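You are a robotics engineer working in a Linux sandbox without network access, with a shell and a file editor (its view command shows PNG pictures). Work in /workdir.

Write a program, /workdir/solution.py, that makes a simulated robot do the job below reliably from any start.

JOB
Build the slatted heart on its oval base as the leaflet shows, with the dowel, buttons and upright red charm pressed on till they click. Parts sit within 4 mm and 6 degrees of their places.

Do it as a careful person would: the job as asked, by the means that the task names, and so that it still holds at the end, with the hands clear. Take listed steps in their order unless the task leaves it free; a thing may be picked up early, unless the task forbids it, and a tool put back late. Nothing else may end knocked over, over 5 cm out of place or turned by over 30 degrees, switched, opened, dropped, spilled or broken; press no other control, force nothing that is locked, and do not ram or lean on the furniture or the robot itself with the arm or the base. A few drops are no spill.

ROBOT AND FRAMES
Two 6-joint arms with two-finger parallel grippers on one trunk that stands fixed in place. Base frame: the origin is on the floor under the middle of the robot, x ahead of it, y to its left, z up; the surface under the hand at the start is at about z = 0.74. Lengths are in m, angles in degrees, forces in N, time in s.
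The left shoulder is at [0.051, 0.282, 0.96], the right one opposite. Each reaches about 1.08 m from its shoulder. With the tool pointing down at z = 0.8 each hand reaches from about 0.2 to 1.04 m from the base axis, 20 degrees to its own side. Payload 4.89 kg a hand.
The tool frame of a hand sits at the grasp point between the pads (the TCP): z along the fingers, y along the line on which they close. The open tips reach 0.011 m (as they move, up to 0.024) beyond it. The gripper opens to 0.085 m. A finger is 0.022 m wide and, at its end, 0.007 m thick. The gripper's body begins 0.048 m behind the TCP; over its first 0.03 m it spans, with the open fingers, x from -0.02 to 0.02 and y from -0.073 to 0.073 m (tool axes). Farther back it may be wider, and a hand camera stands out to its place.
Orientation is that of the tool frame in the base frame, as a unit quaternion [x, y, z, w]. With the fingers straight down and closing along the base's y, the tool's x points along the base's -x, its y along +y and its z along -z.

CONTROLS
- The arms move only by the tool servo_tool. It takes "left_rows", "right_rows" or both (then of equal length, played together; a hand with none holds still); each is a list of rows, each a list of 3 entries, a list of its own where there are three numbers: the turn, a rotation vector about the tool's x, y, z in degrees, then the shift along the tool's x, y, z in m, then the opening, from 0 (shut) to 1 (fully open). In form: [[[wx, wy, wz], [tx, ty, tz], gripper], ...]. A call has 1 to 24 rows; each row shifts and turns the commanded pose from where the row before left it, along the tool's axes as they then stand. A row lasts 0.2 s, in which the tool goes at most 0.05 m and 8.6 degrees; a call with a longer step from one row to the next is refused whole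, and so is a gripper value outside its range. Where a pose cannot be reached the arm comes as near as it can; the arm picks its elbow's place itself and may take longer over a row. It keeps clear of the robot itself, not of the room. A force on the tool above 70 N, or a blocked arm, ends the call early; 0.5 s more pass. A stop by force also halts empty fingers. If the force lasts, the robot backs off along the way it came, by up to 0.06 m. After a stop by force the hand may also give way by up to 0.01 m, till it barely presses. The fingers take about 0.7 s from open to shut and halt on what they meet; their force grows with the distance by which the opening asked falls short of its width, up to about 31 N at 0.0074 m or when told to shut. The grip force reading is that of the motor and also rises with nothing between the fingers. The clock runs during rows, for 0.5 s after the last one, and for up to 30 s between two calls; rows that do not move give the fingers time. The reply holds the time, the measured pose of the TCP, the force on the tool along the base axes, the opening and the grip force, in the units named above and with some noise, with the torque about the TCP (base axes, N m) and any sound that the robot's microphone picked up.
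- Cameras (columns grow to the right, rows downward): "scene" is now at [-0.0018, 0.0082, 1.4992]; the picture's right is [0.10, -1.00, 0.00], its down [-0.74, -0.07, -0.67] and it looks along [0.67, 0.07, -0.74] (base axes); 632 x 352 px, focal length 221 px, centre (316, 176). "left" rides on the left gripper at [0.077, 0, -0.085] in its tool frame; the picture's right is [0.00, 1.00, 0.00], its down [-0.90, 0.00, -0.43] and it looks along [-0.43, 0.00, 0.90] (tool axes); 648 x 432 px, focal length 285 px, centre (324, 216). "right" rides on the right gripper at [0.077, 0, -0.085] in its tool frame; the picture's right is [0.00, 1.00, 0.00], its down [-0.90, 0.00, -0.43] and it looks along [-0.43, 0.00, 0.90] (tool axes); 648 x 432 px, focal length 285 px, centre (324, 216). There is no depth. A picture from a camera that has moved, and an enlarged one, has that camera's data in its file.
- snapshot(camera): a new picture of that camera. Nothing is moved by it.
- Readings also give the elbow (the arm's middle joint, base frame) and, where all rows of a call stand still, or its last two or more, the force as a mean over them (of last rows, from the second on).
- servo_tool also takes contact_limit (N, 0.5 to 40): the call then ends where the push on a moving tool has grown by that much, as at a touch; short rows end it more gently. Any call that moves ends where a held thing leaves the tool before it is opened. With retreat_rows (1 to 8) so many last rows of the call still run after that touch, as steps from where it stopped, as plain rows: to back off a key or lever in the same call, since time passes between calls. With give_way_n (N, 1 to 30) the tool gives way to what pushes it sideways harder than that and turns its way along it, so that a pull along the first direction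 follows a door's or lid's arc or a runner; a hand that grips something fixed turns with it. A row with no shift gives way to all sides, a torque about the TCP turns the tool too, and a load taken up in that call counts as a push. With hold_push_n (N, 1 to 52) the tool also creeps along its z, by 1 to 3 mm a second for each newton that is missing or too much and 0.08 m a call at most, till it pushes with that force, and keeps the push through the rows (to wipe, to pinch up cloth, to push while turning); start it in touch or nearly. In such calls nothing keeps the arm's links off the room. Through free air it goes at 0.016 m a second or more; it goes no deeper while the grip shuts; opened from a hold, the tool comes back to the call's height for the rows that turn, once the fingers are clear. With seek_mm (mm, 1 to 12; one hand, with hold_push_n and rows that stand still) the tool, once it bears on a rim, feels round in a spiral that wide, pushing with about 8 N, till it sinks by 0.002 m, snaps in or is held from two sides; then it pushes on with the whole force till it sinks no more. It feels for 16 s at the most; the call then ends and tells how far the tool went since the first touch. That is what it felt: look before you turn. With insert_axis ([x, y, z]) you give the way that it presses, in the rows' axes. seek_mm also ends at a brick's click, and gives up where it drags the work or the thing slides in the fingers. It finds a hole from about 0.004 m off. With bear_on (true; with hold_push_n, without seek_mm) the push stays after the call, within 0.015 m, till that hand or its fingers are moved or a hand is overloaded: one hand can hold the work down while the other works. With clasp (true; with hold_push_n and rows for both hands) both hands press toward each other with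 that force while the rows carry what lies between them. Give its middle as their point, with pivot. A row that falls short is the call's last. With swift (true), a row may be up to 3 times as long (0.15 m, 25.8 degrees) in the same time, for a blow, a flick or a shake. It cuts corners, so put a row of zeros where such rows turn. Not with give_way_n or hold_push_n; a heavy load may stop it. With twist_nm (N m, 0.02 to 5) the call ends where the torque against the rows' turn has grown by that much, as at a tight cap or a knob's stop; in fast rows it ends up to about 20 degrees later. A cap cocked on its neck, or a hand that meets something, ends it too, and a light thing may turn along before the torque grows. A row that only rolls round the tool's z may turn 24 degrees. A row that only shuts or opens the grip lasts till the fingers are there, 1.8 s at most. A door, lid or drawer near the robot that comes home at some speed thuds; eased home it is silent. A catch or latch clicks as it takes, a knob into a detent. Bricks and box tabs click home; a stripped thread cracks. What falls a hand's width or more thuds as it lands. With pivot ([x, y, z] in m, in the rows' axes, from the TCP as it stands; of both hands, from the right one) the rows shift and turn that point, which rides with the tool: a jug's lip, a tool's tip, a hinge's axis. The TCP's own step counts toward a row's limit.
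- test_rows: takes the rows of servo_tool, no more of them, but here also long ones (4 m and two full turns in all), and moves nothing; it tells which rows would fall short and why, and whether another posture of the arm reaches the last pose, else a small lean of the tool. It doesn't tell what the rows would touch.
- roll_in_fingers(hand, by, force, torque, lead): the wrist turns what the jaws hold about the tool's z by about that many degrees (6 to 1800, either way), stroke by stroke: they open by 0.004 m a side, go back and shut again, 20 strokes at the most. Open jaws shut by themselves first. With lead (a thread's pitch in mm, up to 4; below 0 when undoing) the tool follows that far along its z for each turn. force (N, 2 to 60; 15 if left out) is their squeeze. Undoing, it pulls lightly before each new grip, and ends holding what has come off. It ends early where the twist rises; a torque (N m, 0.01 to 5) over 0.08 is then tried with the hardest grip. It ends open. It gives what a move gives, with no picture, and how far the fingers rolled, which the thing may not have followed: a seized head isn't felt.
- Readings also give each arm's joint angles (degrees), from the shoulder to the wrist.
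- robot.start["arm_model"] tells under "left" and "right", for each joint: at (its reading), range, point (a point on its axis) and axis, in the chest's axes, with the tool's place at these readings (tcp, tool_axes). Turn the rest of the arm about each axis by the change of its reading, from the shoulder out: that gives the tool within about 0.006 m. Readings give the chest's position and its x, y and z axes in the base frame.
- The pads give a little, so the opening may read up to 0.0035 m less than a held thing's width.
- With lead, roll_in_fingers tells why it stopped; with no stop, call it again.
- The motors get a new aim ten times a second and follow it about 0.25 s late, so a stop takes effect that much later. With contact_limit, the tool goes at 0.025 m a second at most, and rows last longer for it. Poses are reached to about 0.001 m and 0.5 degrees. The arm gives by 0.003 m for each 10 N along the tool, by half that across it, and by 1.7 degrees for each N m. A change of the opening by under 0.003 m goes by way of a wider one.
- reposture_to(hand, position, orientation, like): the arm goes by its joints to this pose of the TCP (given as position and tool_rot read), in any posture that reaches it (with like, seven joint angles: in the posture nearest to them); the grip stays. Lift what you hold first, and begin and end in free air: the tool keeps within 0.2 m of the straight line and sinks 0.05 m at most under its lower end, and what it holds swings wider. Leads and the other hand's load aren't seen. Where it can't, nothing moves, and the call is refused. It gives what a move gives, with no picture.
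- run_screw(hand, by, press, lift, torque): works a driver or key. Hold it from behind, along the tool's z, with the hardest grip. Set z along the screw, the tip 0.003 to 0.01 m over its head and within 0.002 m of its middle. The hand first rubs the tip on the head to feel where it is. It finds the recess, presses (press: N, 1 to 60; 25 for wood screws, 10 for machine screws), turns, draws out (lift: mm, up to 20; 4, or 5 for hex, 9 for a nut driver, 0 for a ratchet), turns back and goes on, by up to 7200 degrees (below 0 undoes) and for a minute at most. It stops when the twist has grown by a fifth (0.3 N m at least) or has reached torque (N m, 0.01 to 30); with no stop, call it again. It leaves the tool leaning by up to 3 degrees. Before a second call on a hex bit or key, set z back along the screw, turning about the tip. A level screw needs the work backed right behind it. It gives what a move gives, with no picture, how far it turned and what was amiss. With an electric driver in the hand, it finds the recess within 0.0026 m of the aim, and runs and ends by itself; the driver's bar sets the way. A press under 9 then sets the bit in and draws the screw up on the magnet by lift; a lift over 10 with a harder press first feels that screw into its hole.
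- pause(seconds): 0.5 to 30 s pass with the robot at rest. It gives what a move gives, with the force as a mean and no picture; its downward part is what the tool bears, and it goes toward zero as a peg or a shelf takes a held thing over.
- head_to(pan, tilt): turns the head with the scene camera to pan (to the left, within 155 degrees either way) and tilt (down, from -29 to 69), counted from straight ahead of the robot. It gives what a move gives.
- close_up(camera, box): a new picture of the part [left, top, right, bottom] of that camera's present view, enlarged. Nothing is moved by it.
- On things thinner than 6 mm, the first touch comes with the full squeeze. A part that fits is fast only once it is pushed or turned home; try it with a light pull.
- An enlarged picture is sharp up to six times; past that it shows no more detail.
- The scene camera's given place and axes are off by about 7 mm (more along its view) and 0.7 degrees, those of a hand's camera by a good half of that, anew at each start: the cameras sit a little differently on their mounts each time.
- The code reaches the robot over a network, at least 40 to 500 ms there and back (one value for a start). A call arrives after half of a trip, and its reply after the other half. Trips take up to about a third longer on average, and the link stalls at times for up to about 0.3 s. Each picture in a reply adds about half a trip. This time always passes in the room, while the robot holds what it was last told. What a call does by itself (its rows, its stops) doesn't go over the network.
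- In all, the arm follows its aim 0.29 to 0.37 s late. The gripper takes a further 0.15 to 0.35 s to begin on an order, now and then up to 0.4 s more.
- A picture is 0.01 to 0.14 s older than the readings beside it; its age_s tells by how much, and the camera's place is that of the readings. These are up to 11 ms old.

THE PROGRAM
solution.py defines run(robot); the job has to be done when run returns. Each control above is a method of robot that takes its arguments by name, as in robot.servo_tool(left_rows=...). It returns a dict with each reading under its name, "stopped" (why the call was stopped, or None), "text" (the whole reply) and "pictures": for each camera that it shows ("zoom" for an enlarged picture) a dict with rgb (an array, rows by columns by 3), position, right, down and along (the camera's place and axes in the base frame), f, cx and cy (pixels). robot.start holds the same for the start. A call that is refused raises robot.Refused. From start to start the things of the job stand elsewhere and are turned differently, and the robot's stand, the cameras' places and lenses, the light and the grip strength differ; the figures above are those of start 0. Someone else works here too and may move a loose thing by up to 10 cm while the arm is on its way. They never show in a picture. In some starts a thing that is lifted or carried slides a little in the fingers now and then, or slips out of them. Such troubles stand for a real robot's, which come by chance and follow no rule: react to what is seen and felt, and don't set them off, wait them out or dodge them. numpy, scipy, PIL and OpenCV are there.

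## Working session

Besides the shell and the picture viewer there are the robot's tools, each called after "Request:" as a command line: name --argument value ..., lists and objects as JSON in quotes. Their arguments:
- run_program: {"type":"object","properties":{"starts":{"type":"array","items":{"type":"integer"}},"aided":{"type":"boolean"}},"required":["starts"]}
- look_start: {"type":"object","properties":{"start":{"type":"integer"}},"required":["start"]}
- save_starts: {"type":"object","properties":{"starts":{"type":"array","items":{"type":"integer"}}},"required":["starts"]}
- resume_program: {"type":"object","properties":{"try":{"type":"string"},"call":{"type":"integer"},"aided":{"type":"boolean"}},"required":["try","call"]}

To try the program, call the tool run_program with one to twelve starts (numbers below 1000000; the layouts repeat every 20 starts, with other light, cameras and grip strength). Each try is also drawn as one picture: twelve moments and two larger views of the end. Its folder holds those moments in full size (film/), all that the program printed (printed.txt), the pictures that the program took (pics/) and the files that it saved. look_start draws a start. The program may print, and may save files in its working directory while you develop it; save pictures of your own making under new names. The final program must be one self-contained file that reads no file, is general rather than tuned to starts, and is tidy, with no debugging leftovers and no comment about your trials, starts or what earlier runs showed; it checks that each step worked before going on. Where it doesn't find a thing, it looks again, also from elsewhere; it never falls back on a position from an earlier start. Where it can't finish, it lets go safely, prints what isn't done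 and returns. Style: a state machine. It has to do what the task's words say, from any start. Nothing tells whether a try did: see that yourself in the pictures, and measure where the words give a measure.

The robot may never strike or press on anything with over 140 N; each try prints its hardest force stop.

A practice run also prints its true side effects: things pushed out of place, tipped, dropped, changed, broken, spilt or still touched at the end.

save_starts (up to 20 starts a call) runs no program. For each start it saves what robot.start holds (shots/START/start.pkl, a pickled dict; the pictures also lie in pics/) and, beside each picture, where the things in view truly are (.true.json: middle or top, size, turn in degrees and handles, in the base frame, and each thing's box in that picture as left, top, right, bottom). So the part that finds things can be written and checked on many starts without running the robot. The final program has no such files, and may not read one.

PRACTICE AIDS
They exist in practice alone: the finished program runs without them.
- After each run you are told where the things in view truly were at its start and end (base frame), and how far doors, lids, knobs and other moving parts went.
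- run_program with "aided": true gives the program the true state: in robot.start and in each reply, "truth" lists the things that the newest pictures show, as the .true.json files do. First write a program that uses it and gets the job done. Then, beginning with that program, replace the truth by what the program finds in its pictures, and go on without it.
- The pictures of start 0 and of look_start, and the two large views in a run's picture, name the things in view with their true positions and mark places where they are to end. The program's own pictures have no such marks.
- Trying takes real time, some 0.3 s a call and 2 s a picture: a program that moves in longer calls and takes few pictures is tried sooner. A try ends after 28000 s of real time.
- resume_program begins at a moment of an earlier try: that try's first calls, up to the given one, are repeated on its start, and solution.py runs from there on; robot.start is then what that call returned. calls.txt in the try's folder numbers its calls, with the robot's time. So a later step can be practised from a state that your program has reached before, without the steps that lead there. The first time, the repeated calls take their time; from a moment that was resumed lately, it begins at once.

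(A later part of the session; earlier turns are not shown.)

```bash
cd /workdir; cat dev/src/10_geometry.py dev/src/20_body.py dev/src/25_shapes.py
```

```text
"""Builds the slatted heart in the leaflet's order, as a state machine.

Lengths are in millimetres and angles in degrees; poses are 4 x 4 matrices.
"""
import copy
import enum
import itertools
from dataclasses import dataclass, field

import cv2
import numpy as np
from scipy.spatial.distance import cdist
from scipy.spatial.transform import Rotation

TABLE = 740.0
X, Y, Z = np.eye(3)


class Trouble(Exception):
    """A step did not work out; the state machine decides what follows."""


# ------------------------------------------------------------------ geometry

def shift(*offset):
    pose = np.eye(4)
    pose[:3, 3] = np.hstack(offset)
    return pose


def turn(axis, degrees):
    pose = np.eye(4)
    pose[:3, :3] = Rotation.from_rotvec(np.radians(degrees) * axis).as_matrix()
    return pose


def nudge(step):
    """The pose for a shift followed by a rotation vector, six numbers."""
    return shift(step[:3]) @ turn(np.asarray(step[3:]), 1.0)


def difference(start, end):
    """The six numbers that nudge the first pose into the second."""
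    relative = inverse(start) @ end
    return np.r_[relative[:3, 3], Rotation.from_matrix(relative[:3, :3]).as_rotvec(degrees=True)]


def inverse(pose):
    return np.linalg.inv(pose)


def apply(pose, points):
    return np.asarray(points, float) @ pose[:3, :3].T + pose[:3, 3]


def place(pose):
    return pose[:3, 3]


def heading(pose):
    return np.degrees(np.arctan2(pose[1, 0], pose[0, 0]))


def length(vectors):
    return np.linalg.norm(vectors, axis=-1)


def unit(vectors):
    return vectors / np.maximum(length(vectors), 1e-9)[..., None]


def wrap(angle, period=360.0):
    return (angle + period / 2) % period - period / 2


def flat(x, y, z, yaw=0.0):
    return shift(x, y, z) @ turn(Z, yaw)


def downward(point, side, tilt):
    """A tool pose that points down, its camera toward the side and raised by the tilt."""
    return shift(point) @ turn(Z, side) @ turn(Y, -tilt) @ turn(X, 180)


def straight(start, end, step=45.0, swing=8.0):
    """Poses on the straight way between two poses, without the first."""
    way = difference(start, end)
    count = int(max(1, np.ceil(length(way[:3]) / step), np.ceil(length(way[3:]) / swing)))
    return [start @ nudge(way * k / count) for k in range(1, count + 1)]


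@dataclass
class Box:
    """An obstacle: a box of these half sizes, grown all round by the rounding."""
    pose: np.ndarray
    half: tuple
    rounding: float = 0.0

    def moved(self, pose):
        return Box(pose @ self.pose, self.half, self.rounding)

    @property
    def top(self):
        return self.pose[2, 3] + np.abs(self.pose[2, :3]) @ self.half + self.rounding

    def distance(self, points):
        outside = np.abs((points - place(self.pose)) @ self.pose[:3, :3]) - self.half
        return length(np.maximum(outside, 0)) + np.minimum(outside.max(-1), 0) - self.rounding

    def balls(self):
        """Balls (x, y, z, radius) along the box's edges."""
        ticks = [np.linspace(-h, h, 1 + int(np.ceil(h / 9))) for h in self.half]
        grid = np.array(list(itertools.product(*ticks)))
        on_edge = (np.abs(grid) > np.array(self.half) - 0.01).sum(1) >= 2
        return np.c_[apply(self.pose, grid[on_edge]), np.full(on_edge.sum(), self.rounding)]


def box(x, y, z, rounding=0.0):
    """A box from the ranges that it spans."""
    spans = np.array([x, y, z], float)
    return Box(shift(spans.mean(1)), tuple(np.ptp(spans, axis=1) / 2 - rounding), rounding)


# ------------------------------------------------- the arms' reach and bulk

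HANDS = ("left", "right")
MIRROR = {"left": np.array([1.0, -1.0, 1.0]), "right": np.ones(3)}
SHOULDER = np.array([60.0, -420.0, 960.0])
UPPER_ARM, FOREARM, SIDESTEP, WRIST, TOOL = 425.0, 392.0, 134.0, 100.0, 242.0
JOINT_LOW = np.array([-165.0, -90.0, 10.0, -62.0, -165.0, -171.0])
JOINT_HIGH = np.array([165.0, 108.0, 158.0, 269.0, 165.0, 171.0])
JOINT_COST = np.array([1.6, 1.6, 1.2, 0.9, 0.9, 0.6])
WRIST_STRAIGHT = 14.0
FULL_GAP = 85.0
NOMINAL_MOUNT = shift(77, 0, -85) @ turn(Y, -25.47) @ turn(Z, 90)
TRUNK = [box((-200, 175), (-600, 600), (700, 800)), box((-80, 20), (-50, 50), (800, 1600), 45)]


def fingertip(gap):
    """How far the fingertips reach beyond the grasp point."""
    return np.interp(gap, [0, 17, 26, 34, 43, 51, 60, 68, 77, 85],
                     [24.0, 24.35, 24.0, 23.4, 22.3, 20.95, 19.1, 17.0, 14.1, 11.0])


def joints_for(hand, poses, flipped=False):
    """Joint angles for tool poses; rows of NaN where the arm cannot take the pose."""
    poses = np.reshape(poses, (-1, 4, 4))
    x, z, tcp = (poses[:, :3, k] * MIRROR[hand] for k in (0, 2, 3))
    centre = tcp - TOOL * z - SHOULDER
    sign = -1.0 if flipped else 1.0
    with np.errstate(invalid="ignore"):
        pan = np.arctan2(centre[:, 1], centre[:, 0]) - np.arcsin(SIDESTEP / length(centre[:, :2]))
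        out = np.c_[np.cos(pan), np.sin(pan), np.zeros(len(pan))]
        side = np.cross(Z, out)
        link = sign * unit(np.cross(z, side))
        wrist = centre - WRIST * link
        reach, rise = (wrist * out).sum(1), wrist[:, 2]
        elbow = np.arccos((reach ** 2 + rise ** 2 - UPPER_ARM ** 2 - FOREARM ** 2)
                          / (2 * UPPER_ARM * FOREARM))
        lift = np.arctan2(reach, rise) - np.arctan2(FOREARM * np.sin(elbow),
                                                    UPPER_ARM + FOREARM * np.cos(elbow))
        pitch = lift + elbow - np.arctan2(-link[:, 2], (link * out).sum(1))
        bend = sign * np.arccos(np.clip((z * side).sum(1), -1, 1))
        roll = np.arctan2((np.cross(x, link) * z).sum(1), -(link * x).sum(1))
        joints = np.degrees(np.c_[pan, lift, elbow, pitch, bend, roll])
        joints[:, 3] = wrap(joints[:, 3] - 104) + 104
        usable = ((joints > JOINT_LOW) & (joints < JOINT_HIGH)).all(1)
        usable &= np.abs(joints[:, 4]) > WRIST_STRAIGHT + 3
    joints[~usable] = np.nan
    return joints


def forward(hand, joints):
    """Tool poses and the centres of the balls that stand for the arm's links."""
    pan, lift, elbow, pitch, bend, roll = np.radians(np.reshape(joints, (-1, 6))).T[..., None]
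    out = np.cos(pan) * X + np.sin(pan) * Y
    side = np.cross(Z, out)
    upper = UPPER_ARM * (np.sin(lift) * out + np.cos(lift) * Z)
    lower = FOREARM * (np.sin(lift + elbow) * out + np.cos(lift + elbow) * Z)
    link = np.cos(lift + elbow - pitch) * out - np.sin(lift + elbow - pitch) * Z
    z = np.cos(bend) * side + np.sin(bend) * np.cross(side, link)
    x = -np.cos(roll) * link - np.sin(roll) * np.cross(z, link)
    wrist = SHOULDER + upper + lower + SIDESTEP * side
    centre = wrist + WRIST * link
    balls = [SHOULDER + 138 * side + k * upper for k in np.linspace(0, 1, 7)]
    balls += [SHOULDER + 7 * side + upper + k * lower for k in np.linspace(0, 1, 9)]
    balls += [wrist - k * side for k in (150, 85, 42)]
    balls += [wrist + k * link for k in (-25, 15, 55)]
    balls += [centre + k * z for k in (-25, 10, 45, 80)]
    mirror = MIRROR[hand]
    poses = np.tile(np.eye(4), (len(pan), 1, 1))
    poses[:, :3, 0], poses[:, :3, 2] = x * mirror, z * mirror
    poses[:, :3, 1] = np.cross(z * mirror, x * mirror)
    poses[:, :3, 3] = (centre + TOOL * z) * mirror
    return poses, np.stack(balls, 1) * mirror


LINK_RADII = np.array([72] + [62] * 5 + [72] * 2 + [52] * 8 + [47] * 6 + [43] * 4, float)
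UPPER_LINKS, FOREARM_LINKS = 7, 16
LINK_MARGINS = np.array([14] * 6 + [28] + [14] * 19, float)


def finger_balls(gap):
    """Balls (x, y, z, radius) that stand for the two fingers, in the tool's frame."""
    tip, balls = fingertip(gap), []
    for side in (-1, 1):
        pad = gap / 2
        balls += [(x, side * (pad + 3.5), tip - z, 3.5)
                  for x in (-7.5, -2.5, 2.5, 7.5) for z in (3.5, 9, 15, 22, 32)]
        balls += [(x, side * (pad + y), tip, 0) for x in (-11, 11) for y in (0, 7)]
        balls += [(x, side * (pad + 7), tip - z, 6) for x in (-3, 3) for z in (12, 19, 27)]
    return np.array(balls)


def hand_balls(gap):
    """Balls that stand for the finger links, the gripper's body and the camera."""
    balls = [(0, y, -68, 20) for y in (-24, 0, 24)] + [(0, 0, -102, 39), (0, 0, -130, 41)]
    balls += [(82, y, -96, 17) for y in (-4, 4)] + [(56, 0, -111, 12)]
    balls += [(-42, 0, z, 15) for z in (-84, -104)]
    for side in (-1, 1):
        root = np.array([0, side * (gap / 2 + 10), fingertip(gap) - 41])
        knee = np.array([0, side * (gap / 2 + 26), fingertip(gap) - 52])
        elbow = np.array([0, side * (55 + gap / 12), -68 - gap / 6])
        ways = ((root, (0, side * 13, -62), 9, 10), (knee, elbow, 4, 11), (root, knee, 4, 10),
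                (elbow, (0, side * 30, -88), 4, 13))
        for start, end, wide, radius in ways:
            for point in np.linspace(start, end, 3):
                balls += [(x, point[1], point[2], radius) for x in (-wide, wide)]
    return np.array(balls, float)


def carried(poses, balls):
    return np.einsum("nij,kj->nki", poses[:, :3, :3], balls[:, :3]) + poses[:, None, :3, 3]


def room_around(points, radii, boxes):
    """For each set of balls, the least distance to any of the boxes; exact up to 40 mm."""
    room = np.full(len(points), 40.0)
    if not boxes:
        return room
    poses, half = np.array([piece.pose for piece in boxes]), np.array([piece.half for piece in boxes])
    reach = (np.abs(poses[:, :3, :3]) @ half[..., None])[..., 0] + [[piece.rounding + 40] for piece in boxes]
    low, high = (points - radii[:, None]).min(1), (points + radii[:, None]).max(1)
    near = ((low[:, None] < poses[:, :3, 3] + reach) & (high[:, None] > poses[:, :3, 3] - reach)).all(2)
    for k in np.flatnonzero(near.any(0)):
        sets = near[:, k]
        room[sets] = np.minimum(room[sets], (boxes[k].distance(points[sets]) - radii).min(1))
    return room


class Space:
    """The room that one arm has among the obstacles, with what it holds."""

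    def __init__(self, hand, gap, boxes, other_arm, load=()):
        self.hand, self.gap, self.boxes, self.other_arm = hand, gap, boxes, other_arm
        self.fence = None
        self.fingers, self.body = finger_balls(gap), hand_balls(gap)
        self.load = np.vstack([np.zeros((0, 4))] + [piece.balls() for piece in load])

    def room(self, joints, fingers_meet=None):
        """Least clearance in each posture; the fingers count against the given boxes only."""
        poses, links = forward(self.hand, joints)
        body = carried(poses, self.body)
        small = np.vstack([self.fingers, self.load])
        tips = carried(poses, small)
        bulk = np.concatenate([links[:, UPPER_LINKS:], body], 1)
        radii = np.r_[LINK_RADII[UPPER_LINKS:], self.body[:, 3]]
        table = box((100, 2000), (-2000, 2000), (0, TABLE))
        rooms = [room_around(links[:, UPPER_LINKS:], LINK_RADII[UPPER_LINKS:] + 6,
                             self.boxes + TRUNK + [table]),
                 room_around(links[:, :UPPER_LINKS], LINK_RADII[:UPPER_LINKS], TRUNK[1:]),
                 room_around(body, self.body[:, 3] + 3, self.boxes + TRUNK + [table]),
                 room_around(tips, small[:, 3],
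                             self.boxes + TRUNK + [table] if fingers_meet is None else fingers_meet)]
        whole = np.concatenate([links[:, :UPPER_LINKS], bulk, tips[:, ::3]], 1)
        sizes = np.r_[LINK_RADII[:UPPER_LINKS], radii, small[::3, 3]]
        first = len(LINK_RADII)
        apart = cdist(whole.reshape(-1, 3), self.other_arm[:, :3]) - self.other_arm[:, 3]
        apart[:, :first] -= LINK_MARGINS
        apart = apart.min(1).reshape(len(poses), -1) - sizes
        apart[:, :first] -= LINK_MARGINS
        rooms.append(apart.min(1))
        own = length(whole[:, first:, None] - links[:, None, :FOREARM_LINKS]) - LINK_RADII[:FOREARM_LINKS]
        rooms.append((own.min(2) - sizes[first:]).min(1))
        return np.min(rooms, 0)

    def between(self, start, end, step):
        count = int(np.ceil((np.abs(end - start) * JOINT_COST).max() / step)) + 1
        return np.linspace(start, end, max(count, 2))

    def route(self, start, goal, margin):
        """Postures that lead from start to goal by straight joint moves, or None."""
        ends = np.array([start, goal])
        scant = np.minimum(self.room(ends) - 1, margin)

        def free(a, b):
            way = self.between(a, b, 1.6)
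            points = forward(self.hand, way)[0][:, :3, 3]
            if self.fence is not None and ((points < self.fence[0]) | (points > self.fence[1])).any():
                return False
            away = np.abs((way[:, None] - ends) * JOINT_COST).max(2)
            wanted = np.minimum(margin, (scant + 0.8 * np.maximum(away - 2, 0)).min(1))
            return all((self.room(way[k::4]) >= wanted[k::4]).all() for k in range(min(4, len(way))))

        if free(start, goal):
            return [start, goal]
        rises = [[self.raised(end, rise) for end in ends] for rise in (50, 110, 180, 260)]
        for above_start, above_goal in rises:
            for via in ([above_start], [above_goal], [above_start, above_goal]):
                path = [start] + via + [goal]
                if not np.isnan(via).any() and all(map(free, path, path[1:])):
                    return path
        return self.search(start, goal, free)

    def raised(self, joints, rise):
        pose = shift(-0.3 * rise, 0, rise) @ forward(self.hand, joints)[0][0]
        return joints_for(self.hand, pose, joints[4] < 0)[0]

    @staticmethod
    def search(start, goal, free):
        """Grows a tree from either end till the two meet, then cuts the corners."""
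        dice = np.random.default_rng(1)
        low = np.maximum(np.minimum(start, goal) - 40, JOINT_LOW)
        high = np.minimum(np.maximum(start, goal) + 40, JOINT_HIGH)
        trees = [[start]], [[goal]]
        for attempt in range(400):
            grown, other = trees[attempt % 2], trees[1 - attempt % 2]
            aim = dice.uniform(low, high)
            branch = min(grown, key=lambda path: length((path[-1] - aim) * JOINT_COST))
            step = aim - branch[-1]
            tip = branch[-1] + step * min(1, dice.uniform(8, 45) / length(step * JOINT_COST))
            if abs(tip[4]) < WRIST_STRAIGHT + 3 or not free(branch[-1], tip):
                continue
            grown.append(branch + [tip])
            nearest = min(other, key=lambda path: length((path[-1] - tip) * JOINT_COST))
            if free(tip, nearest[-1]):
                path = (grown[-1] + nearest[::-1])[::1 - 2 * (attempt % 2)]
                short = [0]
                while short[-1] < len(path) - 1:
                    ahead = range(len(path) - 1, short[-1] + 1, -1)
                    short.append(next((k for k in ahead if free(path[short[-1]], path[k])), short[-1] + 1))
                return [path[k] for k in short]
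        return None


# ------------------------------------------------ shapes, as a camera sees them

def circle(radius, x=0.0, y=0.0, start=0.0, end=360.0, count=32):
    angles = np.radians(np.linspace(start, end, count, endpoint=end - start != 360))
    return np.c_[x + radius * np.cos(angles), y + radius * np.sin(angles)]


def rectangle(x, y):
    return np.array([(x[0], y[0]), (x[1], y[0]), (x[1], y[1]), (x[0], y[1])], float)


def mirrored(right_half):
    right_half = np.array(right_half, float)
    return np.vstack([right_half, right_half[right_half[:, 0] > 0][::-1] * (-1, 1)])


def at_height(outline, z):
    return np.c_[outline, np.full(len(outline), float(z))]


def sides_of(ring):
    return np.stack([ring, np.roll(ring, -1, 0)], 1)


class Prism:
    """An outline drawn out along z."""

    def __init__(self, outline, bottom, top):
        self.faces = np.array([at_height(outline, bottom), at_height(outline, top)])
        low, high = map(sides_of, self.faces)
        self.walls = np.concatenate([low, high[:, ::-1]], 1)
        self.edges = np.vstack([low, high, np.stack(self.faces, 1)])
        self.points = np.vstack(self.faces)

    def draw(self, canvas, project, value):
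        """Paints the shape and returns the edges that may lie on its outline."""
        for face in project(self.faces):
            cv2.fillPoly(canvas, [face], value, shift=3)
        for wall in project(self.walls):
            cv2.fillConvexPoly(canvas, wall, value, shift=3)
        return self.edges


class Lump:
    """The convex hull of some points."""

    def __init__(self, points):
        self.points = np.array(points, float)

    def draw(self, canvas, project, value):
        pixels = project(self.points)
        hull = cv2.convexHull(pixels, returnPoints=False)[:, 0]
        cv2.fillConvexPoly(canvas, pixels[hull], value, shift=3)
        return sides_of(self.points[hull])


class Wire:
    """Edges that always show."""

    def __init__(self, edges):
        self.edges = np.array(edges, float)
        self.points = self.edges.reshape(-1, 3)

    def draw(self, canvas, project, value):
        return self.edges


def turned(profile, x=0.0, y=0.0, count=40):
    """A convex shape of revolution from its (radius, height) profile."""
    return Lump(np.vstack([at_height(circle(radius, x, y, count=count), z) for radius, z in profile]))


def block(x, y, z):
    return Lump(list(itertools.product(x, y, z)))


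@dataclass
class Layer:
    """Shapes of one colour. Later layers of a list hide earlier ones."""
    shapes: list
    pose: np.ndarray = field(default_factory=lambda: np.eye(4))
    counts: bool = True

    def moved(self, pose, counts=True):
        return Layer(self.shapes, pose @ self.pose, self.counts and counts)


def points_of(layers):
    return np.vstack([apply(layer.pose, shape.points) for layer in layers for shape in layer.shapes])
```

```bash
cd /workdir; cat dev/src/30_vision.py dev/src/35_parts.py
```

```text
# ------------------------------------------------------------------ pictures

def window_around(camera, lens, points, border):
    """The part [left, top, right, bottom] of a camera's picture that shows the points."""
    size = np.array(lens["rgb"].shape[1::-1])
    seen = apply(inverse(camera), np.reshape(points, (-1, 3)))
    depth = np.maximum(seen[:, 2:], 40)
    pixels = (lens["cx"], lens["cy"]) + lens["f"] * seen[:, :2] / depth
    low = np.clip((pixels - lens["f"] * border / depth).min(0), 0, size)
    high = np.clip((pixels + lens["f"] * border / depth).max(0), 0, size)
    half = size / 2 * np.clip(((high - low) / size).max(), 1 / 6, 1)
    middle = np.clip((low + high) / 2, half, size - half)
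    return [int(round(edge)) for edge in (*(middle - half), *(middle + half))]


class View:
    """A picture with the pose of the tool whose camera took it."""

    def __init__(self, picture, tool, mount, gap):
        self.rgb = np.asarray(picture["rgb"], np.float32)
        self.size = np.array(self.rgb.shape[1::-1])
        self.f, self.centre = picture["f"], np.array([picture["cx"], picture["cy"]]) - 0.5
        self.tool, self.camera, self.gap = tool, tool @ mount, gap

    def cropped(self, low, high):
        """The same camera with another frame; it has no picture."""
        part = copy.copy(self)
        part.rgb, part.size, part.centre = None, high - low, self.centre - low
        return part

    def depth(self, points):
        return (points - place(self.camera)) @ self.camera[:3, 2]

    def project(self, points):
        seen = (points - place(self.camera)) @ self.camera[:3, :3]
        return self.centre + self.f * seen[..., :2] / np.maximum(seen[..., 2:], 10)

    def on_level(self, pixels, height):
        """Where the pixels' rays meet a level plane."""
        slopes = (np.asarray(pixels, float) - self.centre) / self.f
        rays = np.concatenate([slopes, np.ones_like(slopes[..., :1])], -1) @ self.camera[:3, :3].T
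        return place(self.camera) + rays * (height - self.camera[2, 3]) / rays[..., 2:]


def draw(view, layers, pose):
    """A map of which layer shows where, at twice the picture's size, and each layer's edges."""
    canvas = np.zeros(2 * view.size[::-1], np.uint8)
    edges = []
    for number, layer in enumerate(layers, 1):
        def project(points, world=pose @ layer.pose):
            return np.clip(16 * view.project(apply(world, points)) + 4, -3e5, 3e5).round().astype(np.int32)
        found = np.vstack([shape.draw(canvas, project, number) for shape in layer.shapes])
        edges.append(apply(layer.pose, found))
    return canvas, edges


def draw_balls(view, balls, canvas):
    scale = len(canvas) / view.size[1]
    for pixel, depth, radius in zip(view.project(balls[:, :3]), view.depth(balls[:, :3]), balls[:, 3]):
        if depth > radius + 10 and np.abs(pixel).max() < 5000:
            centre = tuple(int(v) for v in pixel * scale)
            cv2.circle(canvas, centre, int(scale * view.f * radius / depth), 255, -1)
    return canvas


def gripper_cover(view):
    """Where the camera's own gripper hides the scene, at twice the picture's size."""
    tip, shapes = fingertip(view.gap), [block((-14, 14), (-30, 30), (-80, -47))]
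    for side in (-1, 1):
        pad = side * (view.gap / 2 + np.array([-0.6, 7.7, 14.0]))
        shapes += [block((-11.6, 11.6), pad[:2], (tip - 39, tip + 0.6)),
                   block((-9, 9), pad[1:], (tip - 42, tip - 2.5))]
    canvas = draw(view, [Layer(shapes)], view.tool)[0] * np.uint8(255)
    balls = hand_balls(view.gap)
    balls = balls[balls[:, 0] < 30] + (0, 0, 0, 1.5)
    return draw_balls(view, np.c_[apply(view.tool, balls[:, :3]), balls[:, 3]], canvas)


def gripper_edges(gap):
    """The edges of the pads and the palm that the hand's own camera sees."""
    pad = np.array([[(-11, 0, -35), (-11, 0, -6)], [(-6, 0, 0), (6, 0, 0)],
                    [(10.4, 1, -2.7), (10.4, 5.5, -2.7)], [(11, 6.6, -34), (11, 6.6, -14)],
                    [(11, 1.5, -34), (11, 1.5, -5)], [(11, 2.5, -37.5), (11, 5.5, -37.5)],
                    [(-11, 0.5, -37.4), (-11, 2.5, -37.4)]]) + (0, gap / 2 + 0.08, fingertip(gap))
    palm = np.array([[(10.17, 8.5, -48.6), (10.17, 15.5, -48.6)]])
    edges = np.vstack([pad, palm]) if gap > 40 else pad
    return [Layer([Wire(np.vstack([edges, edges * (1, -1, 1)]))])]


def pick_out(image, pixels):
    """The image's values at these places."""
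    where = np.ascontiguousarray(pixels, np.float32).reshape(len(pixels), -1, 2)
    values = cv2.remap(image, where, None, cv2.INTER_LINEAR, borderMode=cv2.BORDER_REPLICATE)
    return values.reshape(np.shape(pixels)[:-1] + image.shape[2:])


def outline_samples(view, layers, pose, cover):
    """Points of the model on outlines that show in the picture, with their normals there."""
    canvas, edges = draw(view, layers, pose)
    if cover is not None:
        canvas = np.maximum(canvas, cover)
    points, normals = [np.zeros((0, 3))], [np.zeros((0, 2))]
    for number, (layer, ends) in enumerate(zip(layers, edges), 1):
        ends = ends[(view.depth(apply(pose, ends)) > 30).all(1)]
        if not layer.counts or not len(ends):
            continue
        along = np.diff(view.project(apply(pose, ends)), axis=1)[:, 0]
        marks = np.r_[0, np.cumsum(length(along))]
        steps = np.arange(1.5, marks[-1], 3.0)
        edge = np.searchsorted(marks, steps) - 1
        share = (steps - marks[edge]) / (marks[edge + 1] - marks[edge])
        point = ends[edge, 0] + share[:, None] * (ends[edge, 1] - ends[edge, 0])
        normal = unit(along[edge])[:, ::-1] * (1, -1)
        pixel = view.project(apply(pose, point))
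        inside = ((pixel > 3) & (pixel < view.size - 4)).all(1)
        point, normal, pixel = point[inside], normal[inside], pixel[inside]
        near, far = (canvas[tuple((2 * pixel + 1 + side * normal).astype(int).T[::-1])] for side in (-2, 2))
        shows = (np.maximum(near, far) == number) & (near != far)
        if isinstance(layer.shapes[0], Wire):
            shows = np.maximum(near, far) < number
        points.append(point[shows])
        normals.append((normal * np.where(far > near, -1, 1)[:, None])[shows])
    return np.vstack(points), np.vstack(normals)


def best_offset(view, pixels, normals, radius):
    """The shift in the picture that lays the outline best on edges; hue counts more than shade."""
    step = max(1.0, radius / 14)
    blurred = cv2.GaussianBlur(3 * view.rgb - 2.2 * view.rgb.mean(2, keepdims=True), (0, 0), step)
    thin = max(1, len(pixels) // 200)
    ticks = np.arange(-radius, radius + 0.1, step)
    offsets = np.array(list(itertools.product(ticks, ticks)))
    spots = pixels[::thin, None] + offsets
    across = step * normals[::thin, None]
    contrast = length(pick_out(blurred, spots + across) - pick_out(blurred, spots - across))
    worth = np.sqrt(np.minimum(contrast, 60)).mean(0)
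    return offsets[np.argmax(worth * (1 - 0.1 * (length(offsets) / radius) ** 2))]


def nearest_edges(image, pixels, normals, radius):
    """How far along each normal the likeliest edge lies, and its contrast."""
    ticks = np.arange(-np.ceil(radius) - 2, np.ceil(radius) + 3)
    spots = pixels[:, None] + ticks[:, None] * normals[:, None]
    sideways = 1.5 * normals[:, None, ::-1] * (1, -1)
    profile = sum(pick_out(image, spots + k * sideways) for k in (-1, 0, 1)) / 3
    slope = length(profile[:, 2:] - profile[:, :-2])
    before, peak, after = slope[:, :-2], slope[:, 1:-1], slope[:, 2:]
    worth = np.sqrt(peak) * ((peak >= before) & (peak > after)) * np.exp(-0.7 * (ticks[2:-2] / radius) ** 2)
    best = np.arange(len(pixels)), worth.argmax(1)
    fine = (after - before)[best] / np.maximum(2 * (2 * peak - before - after)[best], 1e-6)
    found = worth[best] > 0
    return ticks[2:-2][best[1]] + np.where(found, fine, 0), peak[best] * found


@dataclass
class Fit:
    pose: np.ndarray
    support: float
    doubt: np.ndarray


def fit(sights, guess, spread, search=0.0, reach=1.5):
    """Moves a model till its outlines lie on the edges in some pictures.

    Each sight is (view, layers, cover). The spread says how far the pose may be from the
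    guess, along and about the model's own axes. The result's support is the share of the
    outline that lies on edges, its doubt the remaining uncertainty along the same axes.
    """
    images = [cv2.GaussianBlur(view.rgb, (0, 0), 0.9) for view, _, _ in sights]
    stiffness = np.diag(1 / np.maximum(np.asarray(spread, float), 1e-3) ** 2)
    pose, result = guess, Fit(guess, 0.0, np.asarray(spread, float))
    rounds = [None] * (search > 0) + [reach, reach, reach / 2, reach / 2, 0.45, 0.3, 0.3]
    for radius in rounds:
        rows, misses, contrasts, limits = [], [], [], []
        for (view, layers, cover), image in zip(sights, images):
            points, normals = outline_samples(view, layers, pose, cover)
            if len(points) < 12:
                continue
            world = apply(pose, points)
            pixels, scale = view.project(world), view.f / view.depth(world)
            limit = max(2.0, (radius or search) * np.median(scale))
            if radius is None:
                miss = normals @ best_offset(view, pixels, normals, limit)
                contrast, limit = np.full(len(miss), 20.0), 1000.0
            else:
                miss, contrast = nearest_edges(image, pixels, normals, limit)
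            outward = np.c_[normals, -(normals * (pixels - view.centre)).sum(1) / view.f] * scale[:, None]
            outward = outward @ view.camera[:3, :3].T @ pose[:3, :3]
            rows.append(np.c_[outward, np.radians(np.cross(points, outward))])
            misses.append(miss)
            contrasts.append(contrast)
            limits.append(np.full(len(miss), limit))
        if not rows:
            return Fit(guess, 0.0, result.doubt)
        rows = np.vstack(rows)
        miss, contrast, limit = map(np.concatenate, (misses, contrasts, limits))
        step = np.zeros(6)
        for tolerance in (1.0, 0.6, 0.4, 0.3):
            weight = np.clip((contrast - 2) / 12, 0, 1) / (1 + ((miss - rows @ step) / (tolerance * limit)) ** 2) ** 2
            weight *= 0.5 / np.minimum(limit / 2, 4)
            normal_matrix = rows.T @ (rows * weight[:, None]) + stiffness
            step = np.linalg.solve(normal_matrix, rows.T @ (weight * miss) - stiffness @ difference(guess, pose))
        pose = pose @ nudge(step)
        on_edge = (contrast > 4) & (np.abs(miss - rows @ step) < 0.6 * limit)
        result = Fit(pose, float(on_edge.mean()), np.sqrt(np.diag(np.linalg.inv(normal_matrix))))
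    return result


def best_fit(sights, guesses, spread, search):
    """The best fit from any of the guesses; the search narrows while the support is poor."""
    fits = [fit(sights, guess, spread, search) for guess in guesses]
    for radius in (search / 3, 0.0):
        best = max(fits, key=lambda found: found.support)
        if best.support > 0.8 or not search:
            break
        fits += [fit(sights, guess, spread, radius) for guess in (best.pose, guesses[0])]
    return max(fits, key=lambda found: found.support)


def shows_hole(view, point):
    """Whether a level face is much darker at this point than round it."""
    middle, ring = (pick_out(view.rgb, view.project(point + at_height(circle(radius), 0))).mean() for radius in (1.3, 5))
    return middle < 0.72 * ring


# ------------------------------------------------------------------ the parts
# A part's z axis points away from the face that it lies on; y is its "up" in the heart.

@dataclass(eq=False)
class Grip:
    """The tool's pose in a part's frame, the width between the pads there, and a penalty."""
    pose: np.ndarray
    width: float
    cost: float = 0.0


def grip(tip, side, tilt, width, cost=0.0, offset=0.0):
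    """A grip with the shut fingertips at a point, the pads slid sideways by the offset."""
    return Grip(downward(tip, side, tilt) @ shift(offset, 0, -fingertip(width)), width, cost)


def low_grips(y, width, sides, leans, above=1.3, x=0.0, cost=0.0):
    """Grips whose fingertips end this far above the face that the part lies on;
    each lean is a tilt with an offset."""
    return [grip((x, y, above + (10 - offset * np.sign(tilt)) * np.sin(np.radians(abs(tilt)))), side, tilt, width,
                 cost + abs(tilt) / 5 + abs(offset) / 2, offset)
            for side in sides for tilt, offset in leans]


def tilted(*tilts):
    return [(tilt, 0) for tilt in tilts]


def turning_grips(y, width):
    """Slanted grips with which a small part is laid over from one rest to the next."""
    return [grip((0, y, 4.8), 90 * way, tilt * way, width) for tilt in (45, 135) for way in (1, -1)]


def tipped(angle, height, middle):
    """A way to rest: turned about x, with a point of the part's axis at this height."""
    return shift(0, 0, height) @ turn(X, -angle) @ shift(0, 0, -middle)


@dataclass(eq=False)
class Kind:
    """How a kind of thing looks, what room it takes, how it can be held and how it can rest
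    on a level face. The first rest is the proper one."""
    name: str
    colour: str
    layers: list
    bulk: list
    grips: list = ()
    period: float = 360.0
    count: int = 1
    rests: tuple = (np.eye(4),)
    turning_grips: list = ()

    @property
    def round(self):
        return self.period < 45

    def headings(self, rest, step):
        """The headings, this far apart, in which it looks different in a rest."""
        if abs(self.rests[rest][2, 2]) < 0.9:
            return np.arange(0, 360, step)
        return np.arange(0, self.period, self.period if self.round else step)

    @property
    def spins(self):
        """The turns about z that leave it looking the same."""
        return [turn(Z, angle) for angle in np.arange(0, 360, self.period)]


@dataclass(eq=False)
class Thing:
    kind: Kind
    pose: np.ndarray
    quality: float = 1.0
    handled: int = 0

    @property
    def middle(self):
        return apply(self.pose, place(self.kind.bulk[0].pose))

    @property
    def rest(self):
        """The number of the rest that it is nearest to."""
        return int(np.argmin([abs(rest[2, 2] - self.pose[2, 2]) for rest in self.kind.rests]))

    def boxes(self):
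        return [piece.moved(self.pose) for piece in self.kind.bulk]

    def layers(self, counts=True):
        return [layer.moved(self.pose, counts) for layer in self.kind.layers]


def rims(*rings):
    return Layer([Wire(np.vstack([sides_of(ring) for ring in rings]))])


def square(half, z):
    return at_height(rectangle((-half, half), (-half, half)), z)


def oval(inset, z):
    return at_height(circle(1, count=64) * (87.7 - inset, 63.5 - inset), z)


def lump(*rings):
    return Lump(np.vstack(rings))


def peg(x, y, bottom, top):
    return turned([(2.95, bottom), (2.95, top - 1.4), (1.7, top)], x, y, count=16)


def slat(name, right_half, pieces, held, extras=()):
    """A slat, its origin between the holes. Held lists the places (x, lowest y, highest y)
    where the pads can span it; between the rails they can reach past its back."""
    holes = rims(*(at_height(circle(3.6, x, count=20), SLAT) for x in (-PEG_X, PEG_X)))
    grips = []
    for x, *span in held:
        across = np.mean(span), np.ptp(span), (0, 180)
        grips += low_grips(*across, [(0, offset) for offset in ((0,) if x else (0, -2, 2, -4, 4))], -DEEP_GRIP, x, abs(x) / 12)
        grips += low_grips(*across, tilted(-12, 12), -DEEP_GRIP, x, 2 + abs(x) / 12)
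        grips += [] if x else low_grips(*across, SHALLOW_LEANS, 0.8, cost=SHALLOW_COST)
    return Kind(f"{name} slat", name, [Layer([Prism(mirrored(right_half), 0, SLAT)]), holes, *extras],
                [box((-half, half), span, (0, SLAT)) for half, span in pieces], grips)


SLAT, FRAME_DEPTH, PEG_LENGTH, PEG_X, CHARM_X = 6.0, 18.0, 14.0, 27.0, 70.0
DEEP_GRIP, SHALLOW_COST = 4.0, 25.0
SMALL_PART_LEANS = ((0, 0), (0, 4), (0, -4), (12, 0), (-12, 0), (12, 4), (-12, -4), (22, 4), (-22, -4), (-28, -6))
SHALLOW_LEANS = ((0, 0), (8, 4), (-8, -4), (18, 6), (-18, -6))
PEG_ROWS = (-60.4, -26.5, 12.5, 56.4)
DOWEL_LENGTH, BEAD_HEIGHT = 199.0, 23.0

BASE = Kind("oval base", "black",
            [Layer([lump(oval(0, 0), oval(0, 6.9), oval(2.6, 9.5)), lump(oval(6.4, 8), oval(6.4, 16.3), oval(9.2, 19))]),
             rims(square(7.25, 18.5))],
            [box((-x, x), (-y, y), (0, 19), 3) for x, y in ((88, 24), (80, 41), (66, 55), (42, 64))], period=180)
ROD = Layer([lump(square(4.85, 20), square(4.85, 150)),
             lump(square(4.85, 150), square(4.85, 197.7), square(3.5, DOWEL_LENGTH)),
             lump(square(10.75, 14.5), square(10.75, 18.3), square(8.9, 20.2))])
DOWEL = Kind("dowel", "black", [Layer([lump(square(5.7, 0), square(6.85, 2), square(6.85, 14.5)), *ROD.shapes])],
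             [box((-5, 5), (-5, 5), (20, DOWEL_LENGTH)), box((-11, 11), (-11, 11), (0, 20))],
             [grip((0, 0, 75), 0, tilt, 10, cost, -3) for tilt, cost in ((-45, 0), (-55, 2), (-39, 2), (-68, 6))],
             period=90, rests=(tipped(92, 8, 100),))
STAND = Kind("base with its dowel", "black", [BASE.layers[0], ROD.moved(shift(0, 0, 5))],
             BASE.bulk + [piece.moved(shift(0, 0, 5)) for piece in DOWEL.bulk],
             [grip((0, 0, 172), side, tilt, 10, abs(tilt) / 15) for side in (0, 90) for tilt in (0, -20, -40)], period=180)
BEAD = Kind("bead", "wood",
            [Layer([turned([(np.sqrt(15 ** 2 - z ** 2), 11.5 + z) for z in np.linspace(-11.5, 11.5, 9)])]),
             rims(at_height(circle(7.5), BEAD_HEIGHT))],
            [box((-14.5, 14.5), (-14.5, 14.5), (0, BEAD_HEIGHT), 10)],
            [Grip(downward((0, 0, 11.5), 0, tilt) @ shift(4 * np.sign(tilt), 0, -17.5), 29, cost)
             for tilt, cost in ((56, 0), (-40, 1), (-48, 2), (64, 3))],
            period=15, count=3, rests=(np.eye(4), tipped(60, 15, 11.5), tipped(90, 15, 11.5)))
FRAME = Kind("frame", "wood",
             [Layer([Prism(mirrored([(0, -45.3), (20.1, -45.3), (20.1, -70.3), (33.9, -70.3),
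                                     (33.9, 70.3), (20.1, 70.3), (20.1, 14.6), (0, 14.6)]), 0, FRAME_DEPTH)]),
              Layer([peg(x, y, FRAME_DEPTH, FRAME_DEPTH + PEG_LENGTH) for x in (-PEG_X, PEG_X) for y in PEG_ROWS])],
             [box((-34, 34), (-70.5, 70.5), (0, FRAME_DEPTH))]
             + [box((x - 3, x + 3), (-63.5, 59.5), (FRAME_DEPTH, FRAME_DEPTH + PEG_LENGTH)) for x in (-PEG_X, PEG_X)],
             low_grips(-10, 68, (-90,), tilted(0, 12, 24, -12), 3) + low_grips(-10, 68, (90,), tilted(0, -12), 3))
BLACK = slat("black", [(102.6, -19.3), *circle(50.2, 52, -17, 10, 128, 13), (12.6, 15), (6, 7.6), (0, -1)],
             [(103, (-19.5, 10)), (88, (10, 33))], [(0, -19.3, 13.5), (-52, -19.3, 33.2), (52, -19.3, 33.2)])
PURPLE = slat("purple", [(99.3, -15.3), (103, 0), (103.8, 15.4)], [(104, (-15.5, 15.5))],
              [(x, -15.3, 15.4) for x in (0, -44, 44)], [Layer([peg(CHARM_X, 0, SLAT, PEG_LENGTH)])])
BLUE = slat("blue", [(75.6, -13.7), (87.1, 0), (96.1, 14)], [(96, (-14, 14))], [(x, -13.7, 14) for x in (0, -44, 44)])
WHITE = slat("white", [(0, -49.1), (67.3, 11.5)], [(67, (-9, 11.5)), (44, (-29, -9)), (22, (-49, -29))], [(0, -49.1, 11.5)])
BUTTON = Kind("button", "wood",
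              [Layer([turned([(7.97, 0), (7.97, 8.7), (7.45, 10.3), (6.83, 11.4), (5.5, 12.3), (3, 12.9)])])],
              [box((-8, 8), (-8, 8), (0, 13), 5)],
              low_grips(0, 16, (0,), SMALL_PART_LEANS, 2), period=15, count=8,
              rests=(np.eye(4), tipped(90, 8, 6.5), tipped(180, 6.5, 6.5)), turning_grips=turning_grips(-0.8, 16))
CHARM = Kind("charm", "red",
             [Layer([Prism(mirrored([(0, -14.7), (1.2, -14.3), *circle(8.5, 8.4, 6.5, -42, 150, 14), (0, 9)]), 0, 13)])],
             [box((-17, 17), (-2, 15), (0, 13), 5), box((-9, 9), (-15, 0), (0, 13), 5)],
             low_grips(0.2, 29.7, (0, 180), SMALL_PART_LEANS, 3) + low_grips(6.5, 34, (-90, 90), SMALL_PART_LEANS, 3, cost=8),
             rests=(np.eye(4), tipped(90, 15, 6.5), tipped(180, 6.5, 6.5)), turning_grips=turning_grips(6.2, 34))
HOLDER = Kind("dowel holder", "wood", [Layer([lump(square(19.8, 0), square(19.8, 12.3))])],
              [box((-20, 20), (-20, 20), (0, 12.5))], period=90)
TRAY = Kind("tray", "green", [Layer([block((-139.7, 139.7), (-159.7, 159.7), (1, 16.3))])],
            [box((-140, 140), (-160, 160), (0, 5))]
            + [box(span, (-160, 160), (0, 17)) for span in ((-140, -134), (134, 140))]
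            + [box((-140, 140), span, (0, 17)) for span in ((-160, -154), (154, 160))], period=180, count=2)
RAIL_SPANS = [((x - 4, x + 4), (-145, 145 if abs(x) < 50 else 80), (5, 13)) for x in (-75, -17, 17, 75)]
RAILS = Kind("rails", "wood", [Layer([block(*spans) for spans in RAIL_SPANS])], [box(*spans) for spans in RAIL_SPANS])
LEAFLET = Kind("leaflet", "white", [Layer([Lump([(x, y, z) for x in (-210, 210) for y, z in ((-95, 0), (58, 265))])])],
               [Box(shift(0, -18, 132) @ turn(X, -30), (214, 6, 156)), box((-214, 214), (-95, 100), (0, 8)),
                box((-214, 214), (0, 100), (0, 160))])
SLATS = (WHITE, BLUE, PURPLE, BLACK)
SMALL_PARTS = (CHARM, BEAD, BUTTON)
PARTS = (BASE, FRAME, *SLATS, *SMALL_PARTS)
PEG_ENDS = Layer([peg(x, 0, SLAT, PEG_LENGTH) for x in (-PEG_X, PEG_X)])


@dataclass(eq=False)
class Seat:
    """Where a part belongs on its host. It comes in against its own axis and is engaged
    for the last stretch of the travel; the force is the push that it takes to get there."""
    kind: Kind
    host: Kind
    pose: np.ndarray
    axis: np.ndarray
    travel: float
    force: float = 0.0
    clicks: bool = False

    @property
    def in_front(self):
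        return self.host in (FRAME, PURPLE)

    @property
    def contacts(self):
        """The points of the part that meet the host first."""
        if self.kind in SLATS:
            return [(-PEG_X, 0, 0), (PEG_X, 0, 0)]
        return [(0, -45, 9) if self.kind is FRAME else (0, 0, 0)]

    def out(self, host_pose, distance):
        """The part's pose at this distance before its seat."""
        return host_pose @ self.pose @ shift(distance * self.axis)


FRAME_SEAT = Seat(FRAME, STAND, shift(0, 9, 214) @ turn(X, 90), Y, 35)
LEAFLET_ORDER = [
    Seat(DOWEL, BASE, shift(0, 0, 5), Z, 14, 9, clicks=True),
    *(Seat(BEAD, STAND, shift(0, 0, 25.6 + k * BEAD_HEIGHT), Z, 178.4 - k * BEAD_HEIGHT) for k in range(3)),
    FRAME_SEAT,
    *(Seat(kind, FRAME, shift(0, y, FRAME_DEPTH), Z, PEG_LENGTH, 2.5) for kind, y in zip(SLATS, PEG_ROWS)),
    *(Seat(BUTTON, FRAME, shift(x, y, FRAME_DEPTH + SLAT), Z, 8, 6, clicks=True)
      for y in PEG_ROWS[::-1] for x in (-PEG_X, PEG_X)),
    Seat(CHARM, PURPLE, shift(CHARM_X, 0, SLAT), Z, 8, 6, clicks=True)]
STEADYING_GRIPS = [Grip(shift(0, y, FRAME_DEPTH - 2 - 10 * np.cos(np.radians(lean))) @ turn(X, 90 - lean)
                        @ turn(Z, side) @ shift(0, 0, -fingertip(68)), 68, cost)
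                   for y, lean, cost in ((-12, 35, 0), (-12, 45, 1), (0, 25, 3), (33, 16, 8)) for side in (90, -90)]


def finished_heart(stand):
    """All parts in their places on a stand with this pose."""
    things = [Thing(STAND, stand)]
    for seat in LEAFLET_ORDER[1:]:
        host = next(thing for thing in things if thing.kind is seat.host)
        things.append(Thing(seat.kind, host.pose @ seat.pose))
    return things
```

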